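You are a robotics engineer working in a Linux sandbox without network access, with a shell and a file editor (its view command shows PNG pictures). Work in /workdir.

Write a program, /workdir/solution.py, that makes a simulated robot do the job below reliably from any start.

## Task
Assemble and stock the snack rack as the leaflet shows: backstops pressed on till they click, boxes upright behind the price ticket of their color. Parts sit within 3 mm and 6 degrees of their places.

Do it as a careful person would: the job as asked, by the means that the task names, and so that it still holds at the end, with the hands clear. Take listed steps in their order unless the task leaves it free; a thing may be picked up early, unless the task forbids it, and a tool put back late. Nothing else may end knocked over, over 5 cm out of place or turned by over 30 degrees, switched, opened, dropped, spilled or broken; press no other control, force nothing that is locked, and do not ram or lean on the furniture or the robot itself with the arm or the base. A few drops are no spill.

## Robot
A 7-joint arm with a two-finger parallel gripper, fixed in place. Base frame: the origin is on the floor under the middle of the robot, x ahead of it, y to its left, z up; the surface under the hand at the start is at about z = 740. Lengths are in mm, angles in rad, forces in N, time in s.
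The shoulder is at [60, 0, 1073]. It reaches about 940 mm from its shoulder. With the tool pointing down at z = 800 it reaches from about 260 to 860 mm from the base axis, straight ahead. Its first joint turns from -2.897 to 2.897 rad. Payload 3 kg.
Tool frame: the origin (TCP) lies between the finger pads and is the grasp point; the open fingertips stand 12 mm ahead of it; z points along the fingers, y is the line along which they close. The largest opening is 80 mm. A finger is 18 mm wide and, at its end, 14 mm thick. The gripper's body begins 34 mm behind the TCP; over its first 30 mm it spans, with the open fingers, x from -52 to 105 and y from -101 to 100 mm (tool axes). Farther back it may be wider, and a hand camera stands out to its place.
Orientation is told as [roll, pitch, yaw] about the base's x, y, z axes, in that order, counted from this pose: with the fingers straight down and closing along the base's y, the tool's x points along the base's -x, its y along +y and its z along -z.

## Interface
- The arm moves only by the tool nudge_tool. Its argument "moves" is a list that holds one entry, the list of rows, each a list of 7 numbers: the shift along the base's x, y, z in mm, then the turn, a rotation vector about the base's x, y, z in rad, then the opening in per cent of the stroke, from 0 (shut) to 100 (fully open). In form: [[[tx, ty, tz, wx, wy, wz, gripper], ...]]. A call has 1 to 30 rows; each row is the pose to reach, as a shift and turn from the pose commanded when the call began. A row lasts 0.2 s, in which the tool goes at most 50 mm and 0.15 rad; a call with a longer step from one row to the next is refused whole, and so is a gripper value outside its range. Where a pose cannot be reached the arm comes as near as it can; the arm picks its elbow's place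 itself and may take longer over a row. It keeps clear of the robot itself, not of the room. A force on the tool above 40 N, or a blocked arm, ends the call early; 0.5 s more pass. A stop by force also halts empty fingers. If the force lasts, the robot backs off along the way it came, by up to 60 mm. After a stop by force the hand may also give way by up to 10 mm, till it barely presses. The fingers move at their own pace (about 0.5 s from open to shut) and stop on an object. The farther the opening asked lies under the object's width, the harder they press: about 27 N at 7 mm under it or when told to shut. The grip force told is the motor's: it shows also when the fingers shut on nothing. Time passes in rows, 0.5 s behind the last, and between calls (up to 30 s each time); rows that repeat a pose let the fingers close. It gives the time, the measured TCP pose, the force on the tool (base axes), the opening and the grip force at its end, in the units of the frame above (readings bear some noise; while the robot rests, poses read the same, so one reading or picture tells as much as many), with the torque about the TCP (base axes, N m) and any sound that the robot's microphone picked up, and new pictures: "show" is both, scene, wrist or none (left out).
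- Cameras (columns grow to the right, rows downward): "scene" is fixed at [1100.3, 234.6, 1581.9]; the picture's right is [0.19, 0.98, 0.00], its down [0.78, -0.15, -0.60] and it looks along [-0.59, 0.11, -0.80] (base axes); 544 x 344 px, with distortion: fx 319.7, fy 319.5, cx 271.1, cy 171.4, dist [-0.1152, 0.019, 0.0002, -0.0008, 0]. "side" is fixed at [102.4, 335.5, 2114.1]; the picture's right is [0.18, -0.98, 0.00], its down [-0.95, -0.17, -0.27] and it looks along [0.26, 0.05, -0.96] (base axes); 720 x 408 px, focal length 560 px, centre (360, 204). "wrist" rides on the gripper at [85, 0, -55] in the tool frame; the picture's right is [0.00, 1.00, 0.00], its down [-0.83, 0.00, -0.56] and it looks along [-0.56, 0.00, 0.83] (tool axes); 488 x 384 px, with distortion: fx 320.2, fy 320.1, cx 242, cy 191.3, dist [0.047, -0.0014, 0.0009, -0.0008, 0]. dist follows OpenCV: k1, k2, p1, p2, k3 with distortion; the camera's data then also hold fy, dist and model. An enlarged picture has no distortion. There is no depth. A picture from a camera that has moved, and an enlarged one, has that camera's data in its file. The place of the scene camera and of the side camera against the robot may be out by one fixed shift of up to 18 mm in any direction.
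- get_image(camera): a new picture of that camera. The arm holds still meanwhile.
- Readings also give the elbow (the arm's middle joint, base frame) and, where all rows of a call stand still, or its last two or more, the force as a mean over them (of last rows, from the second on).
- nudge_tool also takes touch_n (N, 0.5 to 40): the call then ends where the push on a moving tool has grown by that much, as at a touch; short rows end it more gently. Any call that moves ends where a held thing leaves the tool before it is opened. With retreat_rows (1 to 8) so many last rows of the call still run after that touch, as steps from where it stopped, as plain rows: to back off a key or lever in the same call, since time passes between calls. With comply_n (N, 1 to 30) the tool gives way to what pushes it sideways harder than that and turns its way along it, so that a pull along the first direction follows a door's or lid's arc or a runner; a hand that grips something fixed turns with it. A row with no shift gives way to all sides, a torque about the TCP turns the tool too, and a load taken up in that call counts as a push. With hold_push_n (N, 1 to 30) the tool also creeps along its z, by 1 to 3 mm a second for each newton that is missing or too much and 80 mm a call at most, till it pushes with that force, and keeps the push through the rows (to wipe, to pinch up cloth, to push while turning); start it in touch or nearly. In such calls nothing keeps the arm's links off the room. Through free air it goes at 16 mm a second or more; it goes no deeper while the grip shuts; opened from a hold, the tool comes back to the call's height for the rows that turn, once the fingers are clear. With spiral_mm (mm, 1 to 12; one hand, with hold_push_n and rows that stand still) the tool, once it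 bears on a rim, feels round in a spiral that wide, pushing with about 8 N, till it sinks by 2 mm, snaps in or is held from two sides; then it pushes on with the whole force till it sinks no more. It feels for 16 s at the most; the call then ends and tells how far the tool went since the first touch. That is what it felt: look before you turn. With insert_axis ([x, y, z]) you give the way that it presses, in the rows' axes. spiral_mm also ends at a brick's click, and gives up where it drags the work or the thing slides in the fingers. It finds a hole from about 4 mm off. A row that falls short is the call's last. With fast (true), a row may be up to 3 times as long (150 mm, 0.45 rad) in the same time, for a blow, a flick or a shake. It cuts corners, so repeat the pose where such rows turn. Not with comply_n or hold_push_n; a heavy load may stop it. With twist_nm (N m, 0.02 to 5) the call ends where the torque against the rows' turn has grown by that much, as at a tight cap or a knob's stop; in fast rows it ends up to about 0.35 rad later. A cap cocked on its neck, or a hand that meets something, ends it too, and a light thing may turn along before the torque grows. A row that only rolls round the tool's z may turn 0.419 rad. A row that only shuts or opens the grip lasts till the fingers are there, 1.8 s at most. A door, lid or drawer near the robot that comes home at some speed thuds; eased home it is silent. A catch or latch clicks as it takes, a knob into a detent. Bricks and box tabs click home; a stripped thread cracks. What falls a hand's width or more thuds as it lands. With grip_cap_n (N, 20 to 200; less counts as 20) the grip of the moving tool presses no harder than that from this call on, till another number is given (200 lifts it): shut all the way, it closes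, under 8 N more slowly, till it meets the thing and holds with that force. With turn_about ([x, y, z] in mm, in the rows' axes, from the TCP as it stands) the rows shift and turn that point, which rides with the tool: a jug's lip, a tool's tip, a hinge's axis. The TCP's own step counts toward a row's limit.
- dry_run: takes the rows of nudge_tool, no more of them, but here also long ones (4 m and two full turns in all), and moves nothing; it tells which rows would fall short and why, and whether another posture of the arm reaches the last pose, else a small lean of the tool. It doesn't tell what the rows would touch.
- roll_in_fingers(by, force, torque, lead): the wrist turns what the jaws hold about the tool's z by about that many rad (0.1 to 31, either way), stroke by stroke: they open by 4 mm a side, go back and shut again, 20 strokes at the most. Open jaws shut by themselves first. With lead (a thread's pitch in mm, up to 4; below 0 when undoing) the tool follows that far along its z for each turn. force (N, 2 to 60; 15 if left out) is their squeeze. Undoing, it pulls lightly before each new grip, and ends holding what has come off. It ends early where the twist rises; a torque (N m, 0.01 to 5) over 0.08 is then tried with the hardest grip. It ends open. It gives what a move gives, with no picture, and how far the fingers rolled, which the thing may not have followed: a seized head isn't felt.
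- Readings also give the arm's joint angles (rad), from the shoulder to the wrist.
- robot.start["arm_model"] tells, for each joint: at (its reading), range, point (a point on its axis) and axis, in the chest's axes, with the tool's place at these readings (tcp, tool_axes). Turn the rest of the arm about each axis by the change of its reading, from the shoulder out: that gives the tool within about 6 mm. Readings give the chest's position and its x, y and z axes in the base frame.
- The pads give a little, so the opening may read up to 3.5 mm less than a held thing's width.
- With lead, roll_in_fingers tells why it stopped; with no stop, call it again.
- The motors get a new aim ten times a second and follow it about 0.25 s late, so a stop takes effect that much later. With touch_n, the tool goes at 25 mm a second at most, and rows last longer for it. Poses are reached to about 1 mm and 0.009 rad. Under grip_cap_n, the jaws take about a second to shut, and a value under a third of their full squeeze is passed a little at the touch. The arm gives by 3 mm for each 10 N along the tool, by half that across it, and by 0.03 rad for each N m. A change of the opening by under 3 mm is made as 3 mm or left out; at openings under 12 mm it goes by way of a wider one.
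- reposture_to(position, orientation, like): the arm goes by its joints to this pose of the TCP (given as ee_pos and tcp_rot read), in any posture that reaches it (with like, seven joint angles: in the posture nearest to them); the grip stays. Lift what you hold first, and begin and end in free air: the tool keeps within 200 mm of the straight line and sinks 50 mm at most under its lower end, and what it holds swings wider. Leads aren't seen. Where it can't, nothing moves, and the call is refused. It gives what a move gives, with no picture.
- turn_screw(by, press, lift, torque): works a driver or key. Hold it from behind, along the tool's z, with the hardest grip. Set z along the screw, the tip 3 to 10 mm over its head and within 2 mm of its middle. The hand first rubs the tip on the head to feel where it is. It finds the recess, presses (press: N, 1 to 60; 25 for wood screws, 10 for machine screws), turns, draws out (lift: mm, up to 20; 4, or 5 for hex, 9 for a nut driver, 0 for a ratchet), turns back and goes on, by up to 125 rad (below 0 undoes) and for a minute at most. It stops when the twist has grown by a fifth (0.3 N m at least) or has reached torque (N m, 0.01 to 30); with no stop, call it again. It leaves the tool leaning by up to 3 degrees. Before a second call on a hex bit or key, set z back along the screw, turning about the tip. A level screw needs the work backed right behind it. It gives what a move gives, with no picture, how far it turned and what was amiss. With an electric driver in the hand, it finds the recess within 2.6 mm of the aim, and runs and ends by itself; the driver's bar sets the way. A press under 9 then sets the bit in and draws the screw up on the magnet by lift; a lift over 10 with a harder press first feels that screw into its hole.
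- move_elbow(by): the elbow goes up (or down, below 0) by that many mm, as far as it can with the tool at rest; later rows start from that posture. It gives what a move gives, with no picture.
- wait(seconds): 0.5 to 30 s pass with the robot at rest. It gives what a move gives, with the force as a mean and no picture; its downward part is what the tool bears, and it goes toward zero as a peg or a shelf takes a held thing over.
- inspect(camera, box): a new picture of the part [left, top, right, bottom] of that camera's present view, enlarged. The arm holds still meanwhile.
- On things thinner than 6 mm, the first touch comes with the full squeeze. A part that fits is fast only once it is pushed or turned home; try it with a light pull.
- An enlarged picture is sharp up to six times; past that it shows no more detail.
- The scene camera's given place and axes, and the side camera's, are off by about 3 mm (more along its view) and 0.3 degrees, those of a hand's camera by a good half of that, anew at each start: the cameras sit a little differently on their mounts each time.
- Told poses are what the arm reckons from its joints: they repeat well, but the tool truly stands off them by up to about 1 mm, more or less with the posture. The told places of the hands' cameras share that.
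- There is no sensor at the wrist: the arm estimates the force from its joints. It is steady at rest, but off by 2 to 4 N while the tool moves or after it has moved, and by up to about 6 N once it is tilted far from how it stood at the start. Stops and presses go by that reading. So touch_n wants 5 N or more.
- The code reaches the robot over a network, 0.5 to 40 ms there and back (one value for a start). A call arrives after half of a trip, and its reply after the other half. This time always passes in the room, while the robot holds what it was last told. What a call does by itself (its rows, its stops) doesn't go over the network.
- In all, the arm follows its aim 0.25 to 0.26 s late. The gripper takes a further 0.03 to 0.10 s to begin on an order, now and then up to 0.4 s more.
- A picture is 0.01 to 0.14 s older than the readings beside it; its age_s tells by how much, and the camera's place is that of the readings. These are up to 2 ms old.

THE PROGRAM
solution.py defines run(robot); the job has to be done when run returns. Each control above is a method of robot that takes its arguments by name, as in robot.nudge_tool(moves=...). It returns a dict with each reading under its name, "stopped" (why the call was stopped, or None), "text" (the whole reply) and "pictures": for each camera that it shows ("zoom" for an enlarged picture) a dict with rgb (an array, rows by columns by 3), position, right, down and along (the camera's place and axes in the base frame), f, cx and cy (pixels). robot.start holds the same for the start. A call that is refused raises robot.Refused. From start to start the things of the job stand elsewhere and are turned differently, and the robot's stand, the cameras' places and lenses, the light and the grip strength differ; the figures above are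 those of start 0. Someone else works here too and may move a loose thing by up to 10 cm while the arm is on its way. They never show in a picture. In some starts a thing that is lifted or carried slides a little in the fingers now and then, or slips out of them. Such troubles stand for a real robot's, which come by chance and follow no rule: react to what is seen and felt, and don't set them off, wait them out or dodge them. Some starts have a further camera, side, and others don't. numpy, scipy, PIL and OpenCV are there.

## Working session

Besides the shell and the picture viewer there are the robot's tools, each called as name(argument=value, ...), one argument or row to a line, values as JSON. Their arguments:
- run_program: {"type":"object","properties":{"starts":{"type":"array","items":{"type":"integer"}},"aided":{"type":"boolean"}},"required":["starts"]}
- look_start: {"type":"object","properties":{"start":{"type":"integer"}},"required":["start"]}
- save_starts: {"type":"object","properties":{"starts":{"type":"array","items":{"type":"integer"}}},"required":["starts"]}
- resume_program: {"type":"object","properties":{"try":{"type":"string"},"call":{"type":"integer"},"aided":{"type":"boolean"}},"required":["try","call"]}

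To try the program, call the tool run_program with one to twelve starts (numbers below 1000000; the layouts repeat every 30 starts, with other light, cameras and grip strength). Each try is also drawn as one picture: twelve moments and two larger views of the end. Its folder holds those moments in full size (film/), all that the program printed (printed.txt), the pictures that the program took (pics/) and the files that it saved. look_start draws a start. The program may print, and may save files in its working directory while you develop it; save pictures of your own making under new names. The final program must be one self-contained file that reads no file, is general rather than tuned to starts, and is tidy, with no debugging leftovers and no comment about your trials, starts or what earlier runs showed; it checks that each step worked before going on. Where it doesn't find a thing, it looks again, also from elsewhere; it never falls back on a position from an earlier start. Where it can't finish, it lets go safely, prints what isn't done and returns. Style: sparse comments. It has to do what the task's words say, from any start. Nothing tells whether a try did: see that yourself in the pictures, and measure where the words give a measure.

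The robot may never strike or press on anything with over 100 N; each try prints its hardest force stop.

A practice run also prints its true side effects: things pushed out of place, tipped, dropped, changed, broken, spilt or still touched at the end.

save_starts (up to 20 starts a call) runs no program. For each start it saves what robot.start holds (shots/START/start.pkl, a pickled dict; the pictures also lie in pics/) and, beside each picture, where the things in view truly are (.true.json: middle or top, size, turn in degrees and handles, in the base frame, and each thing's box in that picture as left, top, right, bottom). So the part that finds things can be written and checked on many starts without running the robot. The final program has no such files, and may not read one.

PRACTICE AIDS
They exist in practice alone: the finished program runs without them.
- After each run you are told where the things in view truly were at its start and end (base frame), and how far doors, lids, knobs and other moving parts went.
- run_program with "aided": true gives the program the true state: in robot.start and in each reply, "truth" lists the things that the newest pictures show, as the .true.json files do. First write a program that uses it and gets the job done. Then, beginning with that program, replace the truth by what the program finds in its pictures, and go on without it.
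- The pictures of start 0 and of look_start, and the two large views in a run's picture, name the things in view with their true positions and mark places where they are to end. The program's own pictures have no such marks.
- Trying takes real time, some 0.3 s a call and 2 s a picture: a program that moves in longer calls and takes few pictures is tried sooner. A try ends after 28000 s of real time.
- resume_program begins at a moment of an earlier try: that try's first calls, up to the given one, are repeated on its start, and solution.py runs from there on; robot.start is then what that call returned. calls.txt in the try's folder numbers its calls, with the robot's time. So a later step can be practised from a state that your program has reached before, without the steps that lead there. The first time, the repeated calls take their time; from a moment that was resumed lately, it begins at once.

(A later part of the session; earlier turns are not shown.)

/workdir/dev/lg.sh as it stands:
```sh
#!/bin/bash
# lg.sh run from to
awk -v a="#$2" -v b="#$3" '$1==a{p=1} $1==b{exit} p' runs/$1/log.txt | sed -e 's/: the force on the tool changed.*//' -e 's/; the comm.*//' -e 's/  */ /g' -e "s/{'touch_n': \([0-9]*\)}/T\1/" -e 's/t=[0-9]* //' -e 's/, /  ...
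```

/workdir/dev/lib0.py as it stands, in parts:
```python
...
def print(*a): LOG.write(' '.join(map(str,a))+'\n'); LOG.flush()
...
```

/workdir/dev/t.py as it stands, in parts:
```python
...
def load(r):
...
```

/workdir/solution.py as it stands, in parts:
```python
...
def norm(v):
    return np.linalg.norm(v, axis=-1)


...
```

```bash
cd /workdir; cp solution.py dev/sol_015.py; cat > dev/tt.py <<'E'
import sys,pickle,numpy as np
r,a,b,nm=sys.argv[1:5];tr=[e for e in pickle.load(open('runs/'+r+'/tr.pkl','rb')) if int(a)<=e['n']<=int(b)]
for e in tr:
    t=min([t for t in e['truth'] if nm in t['name']],key=lambda t:np.linalg.norm(np.subtract(t['centre'],e['p'])))
    print(e['n'],e['p'],e['rot'],e['w'],t['centre'],t['yaw'],t['tilt'])
E
python3 dev/tt.py 015_start16 274 279 almond; bash dev/lg.sh 015_start16 275 277; python3 dev/tt.py 015_start29 142 146 fence; bash dev/lg.sh 015_start29 140 145; grep -h "left the tool" runs/015*/log.txt | grep '#' | sed 's/  */ /g' | cut -c1-130; bash dev/lg.sh 015_start35 241 257 | grep -v pic; grep -h -B3 "TROUBLE it is not seen" runs/015_start{20,49,35}/log.txt | grep -E "sight|miss" | sed 's/  */ /g' | paste - -
```

```text
274 [379.2, 757.3, 969.5] [0.0, -0.248, 0.74] 54.8 [350.0, 672.0, 758.0] -12.0 90
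275 [379.2, 757.4, 969.7] [0.0, -0.25, 0.74] 60.7 [350.0, 672.0, 758.0] -12.0 90
276 [378.6, 756.9, 1013.3] [0.0, -0.248, 0.74] 60.7 [350.0, 672.0, 758.0] -12.0 90
277 [379.4, 756.9, 884.8] [0.0, -0.248, 0.74] 68.8 [350.0, 672.0, 758.0] -12.0 90
279 [361.5, 582.2, 1092.3] [-0.002, 0.297, 1.091] 68.8 [350.0, 672.0, 758.0] -12.0 90
 #275 2 [0. 0. 0.] g61.0 [379.2 757.4 969.7] F [-0.5 0.2 -0.2] w 60.7 0.0 
 #276 4 [ 0. 0. 44.] g61.0 [378.6 756.9 1013.3] F [0.0 -0.6 0.1] w 60.7 0.1 
AGAIN do stopped in row 3: the held thing left the tool
STEP box blue (80 -19.2)
142 [795.7, 230.7, 913.4] [0.004, -0.003, -0.688] 0.0 [829.0, 243.0, 756.0] -40.0 101
143 [795.9, 231.0, 913.6] [0.002, -0.003, -0.688] 15.9 [830.0, 243.0, 755.0] -40.0 103
144 [795.4, 230.4, 957.3] [0.002, -0.003, -0.688] 15.9 [830.0, 243.0, 755.0] -40.0 103
145 [719.0, 216.9, 858.0] [0.002, -0.003, -0.688] 26.0 [830.0, 243.0, 755.0] -40.0 103
 #140 4 [ 0. 0. 45.] g0.0 [799.9 227.8 827.1] F [-0.4 0.3 -2.2] w 4.0 24.1 
 #141 pic 36 wrist
 held 0.81 slid -0.0 fence err [ 0.5 -0.8 -1.3] yaw -0.7 tilt 0.1/0
 #142 14 [-279.1 149. 84.4] g0.0 [795.7 230.7 913.4] F [-1.1 0.6 -0.1] w 0.0 18.6 ['stopped in row 4: the held thing left the tool
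TROUBLE stopped in row 4: the held thing left the tool
 #143 2 [0. 0. 0.] g16.0 [795.9 231.0 913.6] F [-0.8 0.1 -0.6] w 15.9 0.1 
 #144 4 [ 0. 0. 44.] g16.0 [795.4 230.4 957.3] F [-1.2 -0.8 -0.8] w 15.9 0.1 
AGAIN do stopped in row 4: the held thing left the tool
STEP fence black (0 -45.6)
 #67 t=96 5 [ 0. 0.2 -92.2] g0.0 [582.6, 494.7, 864.8] F [0.0, -0.8, 0.4] w 0.0 16.1 ['stopped in row 3: the held thing left the t
 #247 t=310 4 [ 0. 0. 45.] g55.0 [443.1, 693.1, 881.4] F [-0.2, -0.7, 0.0] w 54.8 0.0 ['stopped in row 4: the held thing left the 
 #274 t=340 18 [ 258. -429. 85.3] g55.0 [379.2, 757.3, 969.5] F [-0.6, -0.1, -0.6] w 54.8 0.1 ['stopped in row 3: the held thing l
 #348 t=434 5 [ 0.4 0.2 -91.1] g47.0 [507.4, 361.2, 812.7] F [-2.0, 0.2, 2.1] w 47.1 0.0 ['stopped in row 5: the held thing left t
 #117 t=158 4 [ 0. 0. 45.] g0.0 [360.0, 488.2, 844.4] F [1.8, 0.4, -0.6] w 0.0 15.5 ['stopped in row 4: the held thing left the to
 #165 t=224 4 [ 0. 0. 45.] g55.0 [345.3, 648.8, 875.3] F [-0.5, -0.2, 0.1] w 55.0 0.0 ['stopped in row 4: the held thing left the 
 #245 t=308 4 [ 0. 0. 45.] g55.0 [421.6, 675.2, 881.1] F [1.1, 0.2, -0.5] w 54.5 0.0 ['stopped in row 4: the held thing left the t
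 #270 t=336 4 [ 0. 0. 45.] g55.0 [359.6, 740.7, 881.8] F [0.8, -0.5, -1.9] w 54.5 0.1 ['stopped in row 4: the held thing left the 
 #142 t=187 14 [-279.1 149. 84.4] g0.0 [795.7, 230.7, 913.4] F [-1.1, 0.6, -0.1] w 0.0 18.6 ['stopped in row 4: the held thing lef
 #63 t=92 4 [ 0. 0. 45.] g0.0 [244.9, 658.3, 840.8] F [-1.1, 1.8, 1.7] w 0.0 22.9 ['stopped in row 4: the held thing left the tool
 #126 t=165 5 [ 0.1 0. -91.3] g0.0 [683.2, 404.1, 839.2] F [-1.3, 0.9, 0.8] w 0.0 31.9 ['stopped in row 5: the held thing left the
 #241 1 [-0.7 0.1 -0.4] g69.0 [381.7 592.6 866.1] F [-1.2 0.8 0.7] w 69.3 0.0 
 #242 6 [ 0. 0. -27.] g69.0 T7 [381.3 593.3 838.9] F [-1.9 -0.1 2.1] w 69.3 0.1 
 #243 2 [0. 0. 0.] g55.0 [381.3 593.4 839.1] F [-2.7 -0.1 2.5] w 57.4 9.4 
 #244 4 [ 0. 0. 45.] g55.0 [381.6 592.9 883.9] F [-1.0 0.4 1.3] w 57.1 8.9 
 held 0.84 slid 0.4 almonds err [-0.6 -0. -0.4] yaw -0.2 tilt 0.9/0
 #246 16 [ 310. -277.4 84. ] g55.0 [691.3 315.0 967.7] F [-2.6 -0.3 1.1] w 57.1 9.3 
 held 0.87 slid 0.1 almonds err [-0.4 0.4 -0.7] yaw 0.0 tilt 0.3/1
 track 0.69 base err [-0.4 -0.7 -0.5] yaw 0.1 tilt 0.0/0
 #248 5 [ -1.1 -1.6 -91.2] g55.0 [690.5 313.5 876.7] F [-1.7 0.9 0.8] w 57.1 8.6 
 held 0.82 slid -0.0 almonds err [-0.5 0.9 -0.7] yaw -0.2 tilt 0.5/1
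 track 0.56 base err [-0.6 -0.8 -0.6] yaw 0.2 tilt 0.0/0
 #250 1 [ -0.2 0.1 -12.2] g55.0 [690.6 313.8 864.9] F [-2.3 0.5 0.3] w 57.1 8.9 
 #251 5 [ 0. 0. -22.] g55.0 T7 [690.2 314.0 846.6] F [-1.7 -0.8 0.8] w 57.4 8.8 ['stopped in row 5
 short 0.0 almonds err [-0.4 0.4 -0.8] yaw 0.2 tilt 0.0/1
 #252 2 [0. 0. 0.] g61.0 [690.2 314.0 846.6] F [-1.6 -0.6 0.9] w 61.2 0.2 
 #253 4 [ 0. 0. 44.] g61.0 [689.6 314.2 891.1] F [-1.2 -1.1 0.9] w 61.2 0.1 
 #254 2 [0. 0. 6.] g61.0 [689.4 314.3 897.1] F [-2.3 -0.6 -0.1] w 61.2 0.0 
 track 0.80 base err [-0.4 1.4 -0.6] yaw 0.3 tilt 0.0/0
 sight 1.02 almonds err [-0.5 0. -0.2] yaw 0.1 tilt 0.5/0
 miss [-0.13 -3.26 0.56] -0.004
TROUBLE it is not seen in its place
 #256 2 [0. 0. 0.] g61.0 [689.3 314.3 897.0] F [-2.2 -0.6 -0.1] w 61.2 0.1 
 sight 0.96 almonds err [0.5 0.7 0.8] yaw -0.3 tilt 1.4/0	 miss [ 0.51 -3.51 1.18] -0.005
 sight 0.84 raisins err [ 0.6 0.6 -1. ] yaw -0.2 tilt 0.3/0	 miss [-0.26 -2.89 -0.17] 0.007
 sight 1.02 almonds err [-0.5 0. -0.2] yaw 0.1 tilt 0.5/0	 miss [-0.13 -3.26 0.56] -0.004
 sight 0.77 raisins err [-0.1 -0.2 0. ] yaw -0.6 tilt 0.4/0	 miss [ 0.58 -3.05 0.5 ] -0.015
 sight 0.92 almonds err [-0.2 -0.1 0.4] yaw 0.0 tilt 0.9/0	 miss [ 0.1 -4.01 0.96] -0.005
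 sight 0.92 almonds err [-0.5 0.4 0.5] yaw -0.3 tilt 1.3/0	 miss [ 0.25 -4.57 1.06] -0.008
 sight 0.93 almonds err [0.1 0.3 0.5] yaw -0.1 tilt 0.8/0	 miss [ 0.49 -3.59 1.09] -0.006
```

```bash
cd /workdir && wc -l dev/p*.py dev/dbg.py && cat dev/mk.sh && cat dev/p1.py
```

```text
  354 dev/p1.py
   50 dev/p2.py
   45 dev/p2b.py
  119 dev/p3.py
  487 dev/p4.py
   39 dev/dbg.py
 1094 total
#!/bin/bash
cd /workdir/dev
if [ "$1" = final ]; then cat p1.py p2.py p2b.py p3.py p4.py | grep -v '# DBG' > ../solution.py; else cat p1.py p2.py p2b.py p3.py p4.py dbg.py > ../solution.py; fi
python3 -c "import ast;ast.parse(open('../solution.py').read())"; wc -l ../solution.py
"""Assembles and stocks the snack rack, guided by edge models fitted to the hand camera's pictures."""
import functools
import itertools

import cv2
import numpy as np
from scipy.spatial.transform import Rotation

X, Y, Z = np.eye(3)
LEVEL = X + Y


# ---------------------------------------------------------------- geometry

def rot(vector):
    return cv2.Rodrigues(np.asarray(vector, float))[0]


def rotvec(matrix):
    return Rotation.from_matrix(matrix).as_rotvec()


def norm(v):
    return np.linalg.norm(v, axis=-1)


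def unit(v):
    return v / np.maximum(norm(v), 1e-9)[..., None]


def wrap(angle):
    return (angle + np.pi) % (2 * np.pi) - np.pi


class Pose:
    def __init__(self, p=(0, 0, 0), R=np.eye(3)):
        self.p, self.R = np.array(p, float), R

    def __call__(self, points):
        return np.asarray(points, float) @ self.R.T + self.p

    def __matmul__(self, other):
        return Pose(self(other.p), self.R @ other.R)

    def inv(self):
        return Pose(-self.p @ self.R, self.R.T)

    def shifted(self, d):
        return Pose(self.p + d, self.R)

    def nudged(self, step):
        """Shifted and turned about its own origin, along the outer axes."""
        return Pose(self.p + step[:3], rot(step[3:]) @ self.R)

    @property
    def yaw(self):
        return np.arctan2(self.R[1, 0], self.R[0, 0])


SIGNS = np.array(list(itertools.product((-1, 1), repeat=3)), float)


def corners(middle, size):
    return np.array(middle, float) + SIGNS * size / 2


class Shape:
    """Six-sided solids that hide things, and short pieces of edge to look for."""

    def __init__(self, piece=6, colour=None, creases=True):
        self.piece, self.colour, self.creases = piece, colour, creases
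        self.solids = np.zeros((0, 6, 4))
        self.corners = np.zeros((0, 3))
        # Per piece: middle, half length, both faces' normals, way to its brighter side.
        self.edges = np.zeros((0, 5, 3))
        self.radii = np.zeros(0)

    @property
    def outer(self):
        pieces = np.flatnonzero((self.edges[:, 2] != self.edges[:, 3]).any(1))
        return pieces[::1 + len(pieces) // 100]

    def line(self, a, b, n1, n2, bright=(0, 0, 0), radius=0):
        a, b = np.array(a, float), np.array(b, float)
        n = max(1, round(norm(b - a) / self.piece))
        rows = [(a + (b - a) * (i + .5) / n, (b - a) * .42 / n, n1, n2, bright) for i in range(n)]
        self.edges = np.concatenate([self.edges, rows])
        self.radii = np.concatenate([self.radii, [radius] * n])
        return self

    def solid(self, points, radius=0, edges=lambda a, b: True):
        planes = {}
        for axis, side in itertools.product(range(3), (-1, 1)):
            face = points[SIGNS[:, axis] == side]
            n = unit(np.cross(face[3] - face[0], face[2] - face[1]))
            n *= np.sign(n @ (face.mean(0) - points.mean(0)))
            planes[axis, side] = np.append(n, n @ face.mean(0) - radius)
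        self.solids = np.concatenate([self.solids, [list(planes.values())]])
        self.corners = np.concatenate([self.corners, points])
        for i, j in itertools.combinations(range(8), 2):
            shared = np.flatnonzero(SIGNS[i] == SIGNS[j])
            if len(shared) == 2 and edges and edges(points[i], points[j]):
                n1, n2 = (planes[axis, SIGNS[i, axis]][:3] for axis in shared)
                self.line(points[i] - radius * SIGNS[i], points[j] - radius * SIGNS[j], n1, n2, radius=radius)
        return self

    def slot(self, x, y, floor, top, width, depth, rim):
        """A slot's housing; its rim is brighter than what lies on either side of it."""
        self.solid(corners((x, y, (floor + top) / 2), (width, depth, top - floor)), edges=None)
        for out, along in ((X, Y), (-X, Y), (Y, X), (-Y, X)):
            for inset, bright in ((0, -out), (rim, out)):
                half = np.array([width / 2 - inset, depth / 2 - inset, 0])
                middle = np.array([x, y, top]) + out * half
                self.line(middle - along * half, middle + along * half, Z, Z, bright)
        return self


# ---------------------------------------------------------------- fitting models to pictures

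# Middle hue, its width and the least saturation.
HUES = {"red": (358, 13, .4), "green": (125, 50, .25), "blue": (234, 20, .38), "yellow": (48, 12, .66)}


class View:
    def __init__(self, picture, tool=None, opening=0.0):
        self.rgb = picture["rgb"]
        self.tool, self.opening = tool, opening
        axes = np.array([picture[k] for k in ("right", "down", "along")]).T
        self.told = Pose(picture["position"], rot(rotvec(axes)))
        self.camera = self.told
        self.focal = np.array([picture["f"], picture.get("fy", picture["f"])])
        self.centre = np.array([picture["cx"], picture["cy"]]) - .5
        self.dist = np.array(picture.get("dist", np.zeros(5)), float)
        self.size = np.array(self.rgb.shape[1::-1])
        self.tint = functools.cache(self.tint)
        self.tone = cv2.GaussianBlur(np.log(self.rgb.astype(np.float32) + 25), (0, 0), .7)

    def tint(self, colour):
        """How far each pixel has the colour, from 0 to 1."""
        smooth = cv2.GaussianBlur(self.rgb.astype(np.float32) / 255, (0, 0), .7)
        hue, saturation, value = cv2.split(cv2.cvtColor(smooth, cv2.COLOR_RGB2HSV))
        value = value / np.median(value)
        if colour in HUES:
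            middle, width, least = HUES[colour]
            terms = (width - abs((hue - middle + 180) % 360 - 180)) / 4, (saturation - least) / .12
        elif colour == "white":
            terms = (.35 - saturation) / .2, (value * (1 - saturation) - 1.05) / 1.1
        elif colour == "black":
            terms = (.5 - value) / .3, 1
        else:
            terms = (.26 - saturation) / .15, (1.15 - value) / .2
        return np.clip(np.minimum(*terms) + .5, 0, 1)

    def project(self, points):
        local = (points - self.camera.p) @ self.camera.R
        depth = np.maximum(local[..., 2], 1)
        x, y = np.clip(local[..., 0] / depth, -1.5, 1.5), np.clip(local[..., 1] / depth, -1.5, 1.5)
        k1, k2, p1, p2, k3 = self.dist
        r = x * x + y * y
        gain = 1 + r * (k1 + r * (k2 + r * k3))
        bent = (x * gain + 2 * p1 * x * y + p2 * (r + 2 * x * x), y * gain + p1 * (r + 2 * y * y) + 2 * p2 * x * y)
        return np.stack(bent, -1) * self.focal + self.centre

    def on_level(self, pixels, z):
        flat = ((np.reshape(pixels, (-1, 1, 2)) - self.centre) / self.focal).astype(float)
        flat = cv2.undistortPoints(flat, np.eye(3), self.dist)[:, 0]
        rays = np.column_stack([flat, np.ones(len(flat))]) @ self.camera.R.T
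        return self.camera.p + rays * ((z - self.camera.p[2]) / np.minimum(rays[:, 2:], -1e-3))

    def inside(self, pixels, margin=3):
        return ((pixels > margin) & (pixels < self.size - 1 - margin)).all(-1)

    def share(self, colour, points, others):
        """How much of the colour those of the points show that are in view."""
        pixels = self.project(points)
        seen = self.inside(pixels) & ~self.hidden(points, others)
        return sample(self.tint(colour), pixels) @ seen / max(seen.sum(), 1)

    def hidden(self, points, bodies):
        """Which points lie behind any of the bodies, given as (shape, pose)."""
        result = np.zeros(len(points), bool)
        for shape, pose in bodies:
            local, eye = pose.inv()(points), pose.inv()(self.camera.p)
            normals = shape.solids[..., :3]
            room = shape.solids[..., 3:] - normals @ local.T
            pace = normals @ unit(eye - local).T
            reach = room / np.where(abs(pace) < 1e-9, 1e-9, pace)
            enter = np.where(pace <= -1e-9, reach, .8).max(1, initial=.8)
            leave = np.where(pace > -1e-9, reach, np.inf).min(1)
            result |= ((enter < leave - .1) & (enter < norm(eye - local))).any(0)
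        return result


def sample(image, pixels):
    grid = pixels.reshape(len(pixels), -1, 2).astype(np.float32)
    values = cv2.remap(image, grid, None, cv2.INTER_LINEAR, borderMode=cv2.BORDER_REPLICATE)
    return values.reshape(pixels.shape[:-1] + image.shape[2:])


class Outline:
    """The pieces of a shape's edges that a view shows, and the picture's edges beside them."""

    def __init__(self, view, shape, pose, others=()):
        middle, half, n1, n2, bright = shape.edges.transpose(1, 0, 2)
        to_eye = unit(pose.inv()(view.camera.p) - middle)
        front1, front2 = (to_eye * n1).sum(1) > 0, (to_eye * n2).sum(1) > 0
        out = unit(np.cross(half, to_eye))
        out *= np.sign((out * (n1 + n2)).sum(1))[:, None]
        middle = middle + out * shape.radii[:, None]
        pixels = view.project(pose(middle))
        along = view.project(pose(middle + half)) - pixels
        keep = np.where(shape.creases & (shape.radii < .8), front1 | front2, front1 ^ front2) & (norm(along) > .7)
        keep[keep] = ~view.hidden(pose(middle[keep]), [(shape, pose)])
        keep &= view.inside(pixels)
        keep[keep] = ~view.hidden(pose(middle[keep]), others)
        self.view, self.colour = view, shape.colour
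        self.points, self.pixels, self.along = middle[keep], pixels[keep], along[keep]
        self.across = unit(self.along)[:, ::-1] * (1, -1)
        self.polarity, self.outward = (
            np.sign(np.round(((view.project(pose(self.points + way[keep])) - self.pixels) * self.across).sum(1), 3))
            for way in (bright, out * (front1 ^ front2)[:, None]))

    def search(self, reach):
        """Keeps the four strongest steps of colour within reach (px) of each piece."""
        steps = np.arange(-reach - 1, reach + 1.1, .5)
        if not len(self.points):
            self.offsets = self.strength = np.zeros((0, 4))
            return self
        grid = (self.pixels[:, None, None] + steps[:, None, None] * self.across[:, None, None]
                + np.linspace(-1, 1, 9)[:, None] * self.along[:, None, None])
        profile = sample(self.view.tone, grid).mean(2)
        slope = profile[:, 2:] - profile[:, :-2]
        signed = np.maximum(slope.mean(2) * self.polarity[:, None], 0)
        slope = np.where(self.polarity[:, None] == 0, np.sqrt((slope ** 2).mean(2)), signed)
        left, mid, right = slope[:, :-2], slope[:, 1:-1], slope[:, 2:]
        peaks = np.where((mid >= left) & (mid > right) & (mid > .012), mid, 0)
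        places = steps[2:-2] + .25 * (left - right) / np.minimum(left + right - 2 * mid, -1e-9)
        merits = peaks
        if self.colour:
            tint = sample(self.view.tint(self.colour), grid).mean(2)
            tint = np.pad(tint, ((0, 0), (1, 1)), "edge")
            merits = peaks * (1 + 10 * np.maximum((tint[:, :-6] - tint[:, 6:]) * self.outward[:, None], 0))
        best = np.argsort(-merits, 1)[:, :4]
        peaks, merits, places = (np.take_along_axis(a, best, 1) for a in (peaks, merits, places))
        self.offsets = np.where(peaks > 0, places, 99)
        self.strength = np.minimum(peaks / .04, 1) * np.sqrt(merits / np.maximum(merits[:, :1], 1e-9))
        return self

    def shift(self, pose):
        return ((self.view.project(pose(self.points)) - self.pixels) * self.across).sum(1)

    def match(self, pose, slack):
        """Each piece's miss (px) of its likeliest edge, and the weight of that."""
        misses = self.shift(pose)[:, None] - self.offsets
        weights = self.strength / (1 + (misses / slack) ** 2) ** 2
        best = weights.argmax(1)[:, None]
        return np.take_along_axis(misses, best, 1)[:, 0], np.take_along_axis(weights, best, 1)[:, 0]


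def adjust(sights, spread, reach, start=None):
    """Finds the numbers x, expected within their spread of 0, that lay the models' edges on the pictures'.

    sights(x) lists (view, shape, pose, bodies in the way). Gives x and how well each sight agrees.
    """
    spread = np.array(spread, float)
    x = np.zeros(len(spread)) if start is None else start / spread
    while True:
        outlines = [Outline(*sight).search(reach) for sight in sights(x * spread)]

        def shifts(at):
            return np.concatenate([o.shift(s[2]) for o, s in zip(outlines, sights(at * spread))])

        def matches(slack):
            return [o.match(s[2], slack) for o, s in zip(outlines, sights(x * spread))]

        here = shifts(x)
        slopes = np.array([(shifts(x + .01 * e) - here) / .01 for e in np.eye(len(x))])
        for slack in np.geomspace(reach * .8, reach * .35, 6):
            miss, weight = (np.concatenate(m) for m in zip(*matches(slack)))
            weighted = slopes * weight / slack ** 2
            x = x - np.linalg.solve(weighted @ slopes.T + np.eye(len(x)), weighted @ miss + x)
        if reach <= 3:
            return x * spread, [w.sum() / (len(w) + 3) for _, w in matches(2)]
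        reach = max(3, reach // 2)


def refine(view, shape, pose, spread, others, reach, pivot=(0, 0, 0)):
    """Fits one shape, free by spread (shifts, then turns about the pivot) along its own axes."""
    def placed(x):
        return pose @ Pose(pivot).nudged(x) @ Pose(pivot).inv()

    x, (agreement,) = adjust(lambda x: [(view, shape, placed(x), others)], spread, reach)
    return placed(x), agreement


def scan(view, shape, pose, shifts, others, cost):
    """The pose with that one of the shifts which fits best, when each mm of shift has a cost."""
    def merit(shift):
        guess = pose.shifted(shift)
        return (Outline(view, shape, guess, others).search(4).match(guess, 3)[1] - .45).sum() - cost * norm(shift)

    return pose.shifted(max(shifts, key=merit))


def contrast(view, tint, shape, R, places, gap=1.5):
    """For each place of the shape: how much more of the tint lies just inside its outline than outside."""
    middle, _, n1, n2, _ = (shape.edges[shape.outer] @ R.T).transpose(1, 0, 2)
    points = np.reshape(places, (-1, 1, 3)) + middle
    to_eye = view.camera.p - points
    rim = ((to_eye * n1).sum(2) > 0) ^ ((to_eye * n2).sum(2) > 0)
    inner, outer = view.project(points - (n1 + n2) * 1.2), view.project(points + (n1 + n2) * (gap + 1))
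    rim &= view.inside(outer)
    return ((sample(tint, inner) - sample(tint, outer)) * rim).sum(1) / (rim.sum(1) + .04 * len(middle))


def spot(view, tint, shape, marks, attitudes, radius, count):
    """The likeliest poses of a shape, shifted level from one of the attitudes, with the tint at its marks."""
    near = attitudes[0].p
    step = max(2, 2.5 * norm(near - view.camera.p) / view.focal[0]) + norm(marks[0] - marks[-1]) / 150
    blur = .45 * step * view.focal[0] / norm(near - view.camera.p)
    wide, tint = cv2.dilate(tint, np.ones((5, 5))), cv2.GaussianBlur(tint, (0, 0), blur)
    pixels = np.argwhere(wide[::2, ::2] > .5)[:, ::-1] * 2.
    found = []
    for attitude in attitudes if len(pixels) else []:
        anchor = attitude(marks[0])
        places = view.on_level(pixels, anchor[2]) - anchor + attitude.p
        places = places[norm((places - near)[:, :2]) < radius]
        places = places[np.unique(np.round(places / step) @ (1, 1e4, 0), return_index=True)[1]][:30000]
        if len(places):
            places = places[sample(wide, view.project(places[:, None] + marks @ attitude.R.T)).min(1) > .4]
        if len(places):
            scores = contrast(view, tint, shape, attitude.R, places, step)
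            found += [(scores[i], Pose(places[i], attitude.R)) for i in np.argsort(-scores)[:40]]
    best = []
    for _, pose in sorted(found, key=lambda f: -f[0]):
        if len(best) < count and all(norm(pose(marks) - other(marks)).max() > 4 * step for other in best):
            best.append(pose)
    return best


def find(view, model, attitudes, radius, others, count=1):
    """Separate sightings of a model as (score, pose), the best first."""
    tint, found = view.tint(model.colour), []
    for pose in spot(view, tint, model.patch, model.marks, attitudes, radius, 2 * count + 3):
        pose, _ = refine(view, model.standing, pose, (4, 4, .5, .01, .01, .08), others, 6)
        places = pose(np.outer(np.arange(-30, 31), model.length))
        pose = Pose(places[contrast(view, tint, model.patch, pose.R, places).argmax()], pose.R)
        pose, agreement = refine(view, model.standing, pose, (3, 3, 1, .01, .01, .03), others, 6)
        found.append((agreement * np.sqrt(max(contrast(view, tint, model.patch, pose.R, pose.p)[0], 0)), pose))
    separate = []
    for score, pose in sorted(found, key=lambda f: -f[0]):
        if all(norm(pose.p - other.p) > max(25, .45 * model.size.max()) for _, other in separate):
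            separate.append((score, pose))
    return separate[:count]
```

```bash
cd /workdir && cat dev/p2.py dev/p2b.py dev/p3.py
```

```text
# ---------------------------------------------------------------- the kit (mm; x to the right, y to the rear)

FLOOR, TRAY_FLOOR, SLOT_DEPTH = 12, 4, 14
LANES = {"red": -80, "green": 0, "blue": 80}


def rack_shape():
    shape = Shape(8).solid(corners((0, 0, 6), (252, 170, 12)), 2.8, lambda a, b: a[2] + b[2] > 1)
    top = FLOOR + SLOT_DEPTH - .2
    shape.slot(0, -45.2, FLOOR, top, 240, 10.8, 1.4)
    for x in LANES.values():
        shape.slot(x, -73.2, FLOOR, top, 56.8, 9.4, 1.4)
        shape.solid(corners((x, 57, 16.8), (19.8, 9.8, 9.6)), edges=lambda a, b: a[2] + b[2] > 25)
    for side in (-1, 1):
        shape.slot(40 * side, 17.7, FLOOR, top, 9.8, 117, 1.4)
        wall = corners((120.6 * side, 18.8, 20), (4.6, 115.6, 16))
        wall[1::2, 2] = 51.5, 81.5, 51.5, 81.5
        shape.solid(wall, 1.2, lambda a, b: a[2] + b[2] > 25)
    return shape


def finger_shape(side):
    shape = Shape().solid(corners((0, 6.5 * side, 2.5), (20, 16, 16.5)), edges=None)
    shank = corners((0, 8 * side, -22), (22, 16, 36))
    shank[::2, 1] += side * np.where(abs(shank[::2, 1]) > 8, 28, 10)
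    return shape.solid(shank, edges=None)


def pad_shape(side):
    out, shape = side * Y, Shape(2)
    for a, b, bright in (((9, 9, -4), (9, 9, 9), out), ((9, 1, -4.9), (9, 7, -4.9), -Z),
                         ((9, 1, 9.8), (9, 8, 9.8), Z), ((7, 8, -4.9), (-7, 8, -4.9), out)):
        shape.line(a * (X + out + Z), b * (X + out + Z), X, X, bright)
    return shape


class Base:
    colour, size, length = "grey", np.array([252, 170, 81]), X
    shape = standing = patch = rack_shape()
    marks = np.array([(0, 0, 12), (-80, 25, 12), (80, 25, 12), (-105, -60, 12), (105, -60, 12)], float)


FINGERS = {side: finger_shape(side) for side in (-1, 1)}
PADS = {side: pad_shape(side) for side in (-1, 1)}


def fingers(view, shapes=FINGERS):
    return [(shape, view.tool @ Pose(side * view.opening / 2 * Y)) for side, shape in shapes.items()]


class Kind:
    """A sort of part, with its origin under its middle. The patch is what shows its colour from above."""

    def __init__(self, name, colour, size, radius=0.0):
        self.name, self.colour, self.size = name, colour, np.array(size, float)
        self.height, self.plate = size[2], min(size) < 5
        self.length, self.across = (X, Y) if size[0] > size[1] else (Y, X)
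        self.shape = self.standing = self.patch = Shape(5, colour, creases=radius < 1)
        self.top, block = self.height * Z, corners(self.height / 2 * Z, size)
        if name == "backstop":
            self.shape.solid(corners((0, 0, 7), (size[0], 23.6, 14)))
            self.shape.solid(corners((0, -9.5, 38), (size[0], 5, 52)), radius, lambda a, b: a[2] + b[2] > 30)
            self.top = self.top - 9.5 * Y
        else:
            self.shape.solid(block, radius)
        self.marks = self.face = self.top - 1.5 * Z + np.outer((0, -.35, .35), self.length * size)
        if self.plate:
            self.face = np.array([along * self.length * size + up * Z for along in np.linspace(-.46, .46, 12)
                                  for up in np.linspace(SLOT_DEPTH + 4, self.height - 4, 4)])
            block[::2, 2] = SLOT_DEPTH
            self.standing = Shape(5, colour).solid(block, radius, lambda a, b: a[2] + b[2] > 2 * SLOT_DEPTH)
            self.patch = self.standing if colour == "black" else Shape(3).solid(block, radius)
        elif name == "box":
            self.shape = Shape(5, colour).solid(block * (.99, 1, 1))
            self.patch = Shape(4).solid(corners(self.top - Z, (*size[:2], 2)))

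    def __str__(self):
        return f"{self.colour} {self.name}"


DIVIDER = Kind("divider", "white", (3.1, 110, 58), .7)
FENCE = Kind("fence", "black", (232.5, 3.8, 52), .7)
BACKSTOP = Kind("backstop", "yellow", (33.5, 24, 64), 1.5)
BOXES = {colour: Kind("box", colour, (56.7, 27.2, 99.6)) for colour in LANES}
TICKETS = {colour: Kind("ticket", colour, (49.4, 2.6, 35.8)) for colour in LANES}
HOLDER = Shape().slot(0, 0, 0, SLOT_DEPTH - .2, 9.8, 117, 1.4)

# The leaflet's order. Within a row the middle box goes first, where the fingers still have room.
STEPS = ([(DIVIDER, (x, 17.4)) for x in (-40, 40)]
         + [(BACKSTOP, (x, 57)) for x in LANES.values()]
         + [(FENCE, (0, -45.6))]
         + [(BOXES[c], (LANES[c], y)) for y in (23, -19.2) for c in ("green", "red", "blue")]
         + [(TICKETS[c], (LANES[c], -73.6)) for c in ("blue", "red", "green")])


# ---------------------------------------------------------------- the arm

STROKE = 80
FINGERTIP = 12.5
ARM_SPAN = 698
MOUNT = Pose((85, 0, -55), rot(-.597 * Y) @ rot(np.pi / 2 * Z))


def hand(yaw, pitch=0.0):
    """Fingers down and the camera facing along yaw; pitch swings the fingertips that way."""
    return rot(yaw * Z) @ rot(-pitch * Y) @ np.diag([-1., 1, -1])


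class Trouble(Exception):
    pass


class Arm:
    def __init__(self, robot):
        self.robot = robot
        self.shoulder = np.add(robot.start["chest position"], robot.start["arm_model"]["point"][0])
        self.sounds = []
        self.read(robot.start)
        self.aim, self.grip = self.tool, min(self.opening, STROKE)

    def read(self, reply):
        self.tool = Pose(reply["ee_pos"], Rotation.from_euler("xyz", reply["tcp_rot"]).as_matrix() @ hand(0))
        self.opening, self.squeeze = reply["width"], reply["finger_force"]
        self.force = np.array(reply.get("mean force", reply["wrist_force"]), float)
        for line in reply["text"].splitlines():
            if line.startswith("heard:"):
                self.sounds += line.replace(",", " ").split()[1:]

    @property
    def clicked(self):
        return [sound for sound in self.sounds if sound in ("snap", "pop")][-1:] == ["snap"]

    def bearing(self, point):
        return np.arctan2(*(point - self.shoulder)[1::-1])

    def stretch(self, pose):
        """The distance from shoulder to wrist that a pose of the tool takes."""
        wrist = pose((0, 0, -207)) - self.shoulder
        along = wrist @ pose.R[:, 2]
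        return np.hypot(along, norm(wrist - along * pose.R[:, 2]) - 88)

    def move(self, *poses, grip=None, step=45, rest=0, **options):
        """Goes through the poses in straight lines. Gives why it stopped early, or None."""
        self.grip = self.grip if grip is None else float(np.clip(grip, 0, STROKE))
        path = [self.aim]
        for pose in poses or [self.aim]:
            start = path[-1]
            change = np.append(pose.p - start.p, rotvec(pose.R @ start.R.T))
            count = int(max(norm(change[:3]) / step, norm(change[3:]) / .14)) + 1
            path += [start.nudged(change * (i + 1) / count) for i in range(count)]
        path += path[-1:] * rest
        for first in range(1, len(path), 30):
            start, leg = self.aim, path[first:first + 30]
            rows = [[*(q.p - start.p).tolist(), *rotvec(q.R @ start.R.T).tolist(), 100 * self.grip / STROKE]
                    for q in leg]
            reply = self.robot.nudge_tool(moves=[rows], **options)
            self.read(reply)
            stopped, self.aim = reply["stopped"], leg[-1]
            if stopped and "row's line" in stopped:
                way = unit(leg[-1].p - start.p)
                self.aim = Pose(start.p + way * ((self.tool.p - start.p) @ way), leg[-1].R)
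            elif stopped or "out of reach" in reply["text"]:
                stopped, self.aim = stopped or "out of reach", self.tool
            if stopped:
                return stopped
        return None

    def go(self, *poses, **options):
        stopped = self.move(*poses, **options)
        if stopped:
            raise Trouble(stopped.split(";")[0])

    def settle(self, pose, within=.7, turn=.008):
        """Goes to a pose in free air and takes out what the arm misses it by."""
        self.go(pose, step=25)
        for _ in range(3):
            miss = np.append(self.tool.p - pose.p, rotvec(self.tool.R @ pose.R.T))
            if norm(miss[:2]) < within and abs(miss[5]) < turn and norm(miss[3:5]) < .01:
                break
            self.aim = pose.nudged(.65 * miss)
            self.go(pose)

    def feel(self, pose, beyond=0):
        """Goes down to a pose, or beyond, till something holds the tool up. Gives how far over it it ends."""
        short = np.inf
        for limit in (7, 9, 9, 9, 9):
            before, stopped = short, self.move(pose.shifted(-beyond * Z), step=5, touch_n=limit)
            short = self.tool.p[2] - pose.p[2]
            if not stopped or short < 2.5 or short > before - 1:
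                break
        return short

    def ease_in(self, pose):
        """Like feel, but too gently to turn a plate in the fingers, and following a slot's chamfer to the side."""
        heights = [np.inf] * 2
        for _ in range(9):
            stopped = self.move(pose.shifted(-Z), step=.8, touch_n=5.5)
            heights.append(self.tool.p[2] - pose.p[2])
            if not stopped or heights[-1] < 2.5 or heights[-1] > heights[-3] - .5:
                break
            pose = pose.shifted((self.tool.p - pose.p) * LEVEL)
            self.go(pose.shifted((heights[-1] + .5) * Z))
        return heights[-1]

    def viewpoint(self, target, yaw, distance, pitch=0.0):
        """A pose from which the camera faces the target, looking flatter where the reach asks for it."""
        while True:
            R = hand(yaw, pitch)
            pose = Pose(target - R @ MOUNT(distance * Z), R)
            if self.stretch(pose) < ARM_SPAN or pitch > .5:
                return pose
            pitch += .05
```

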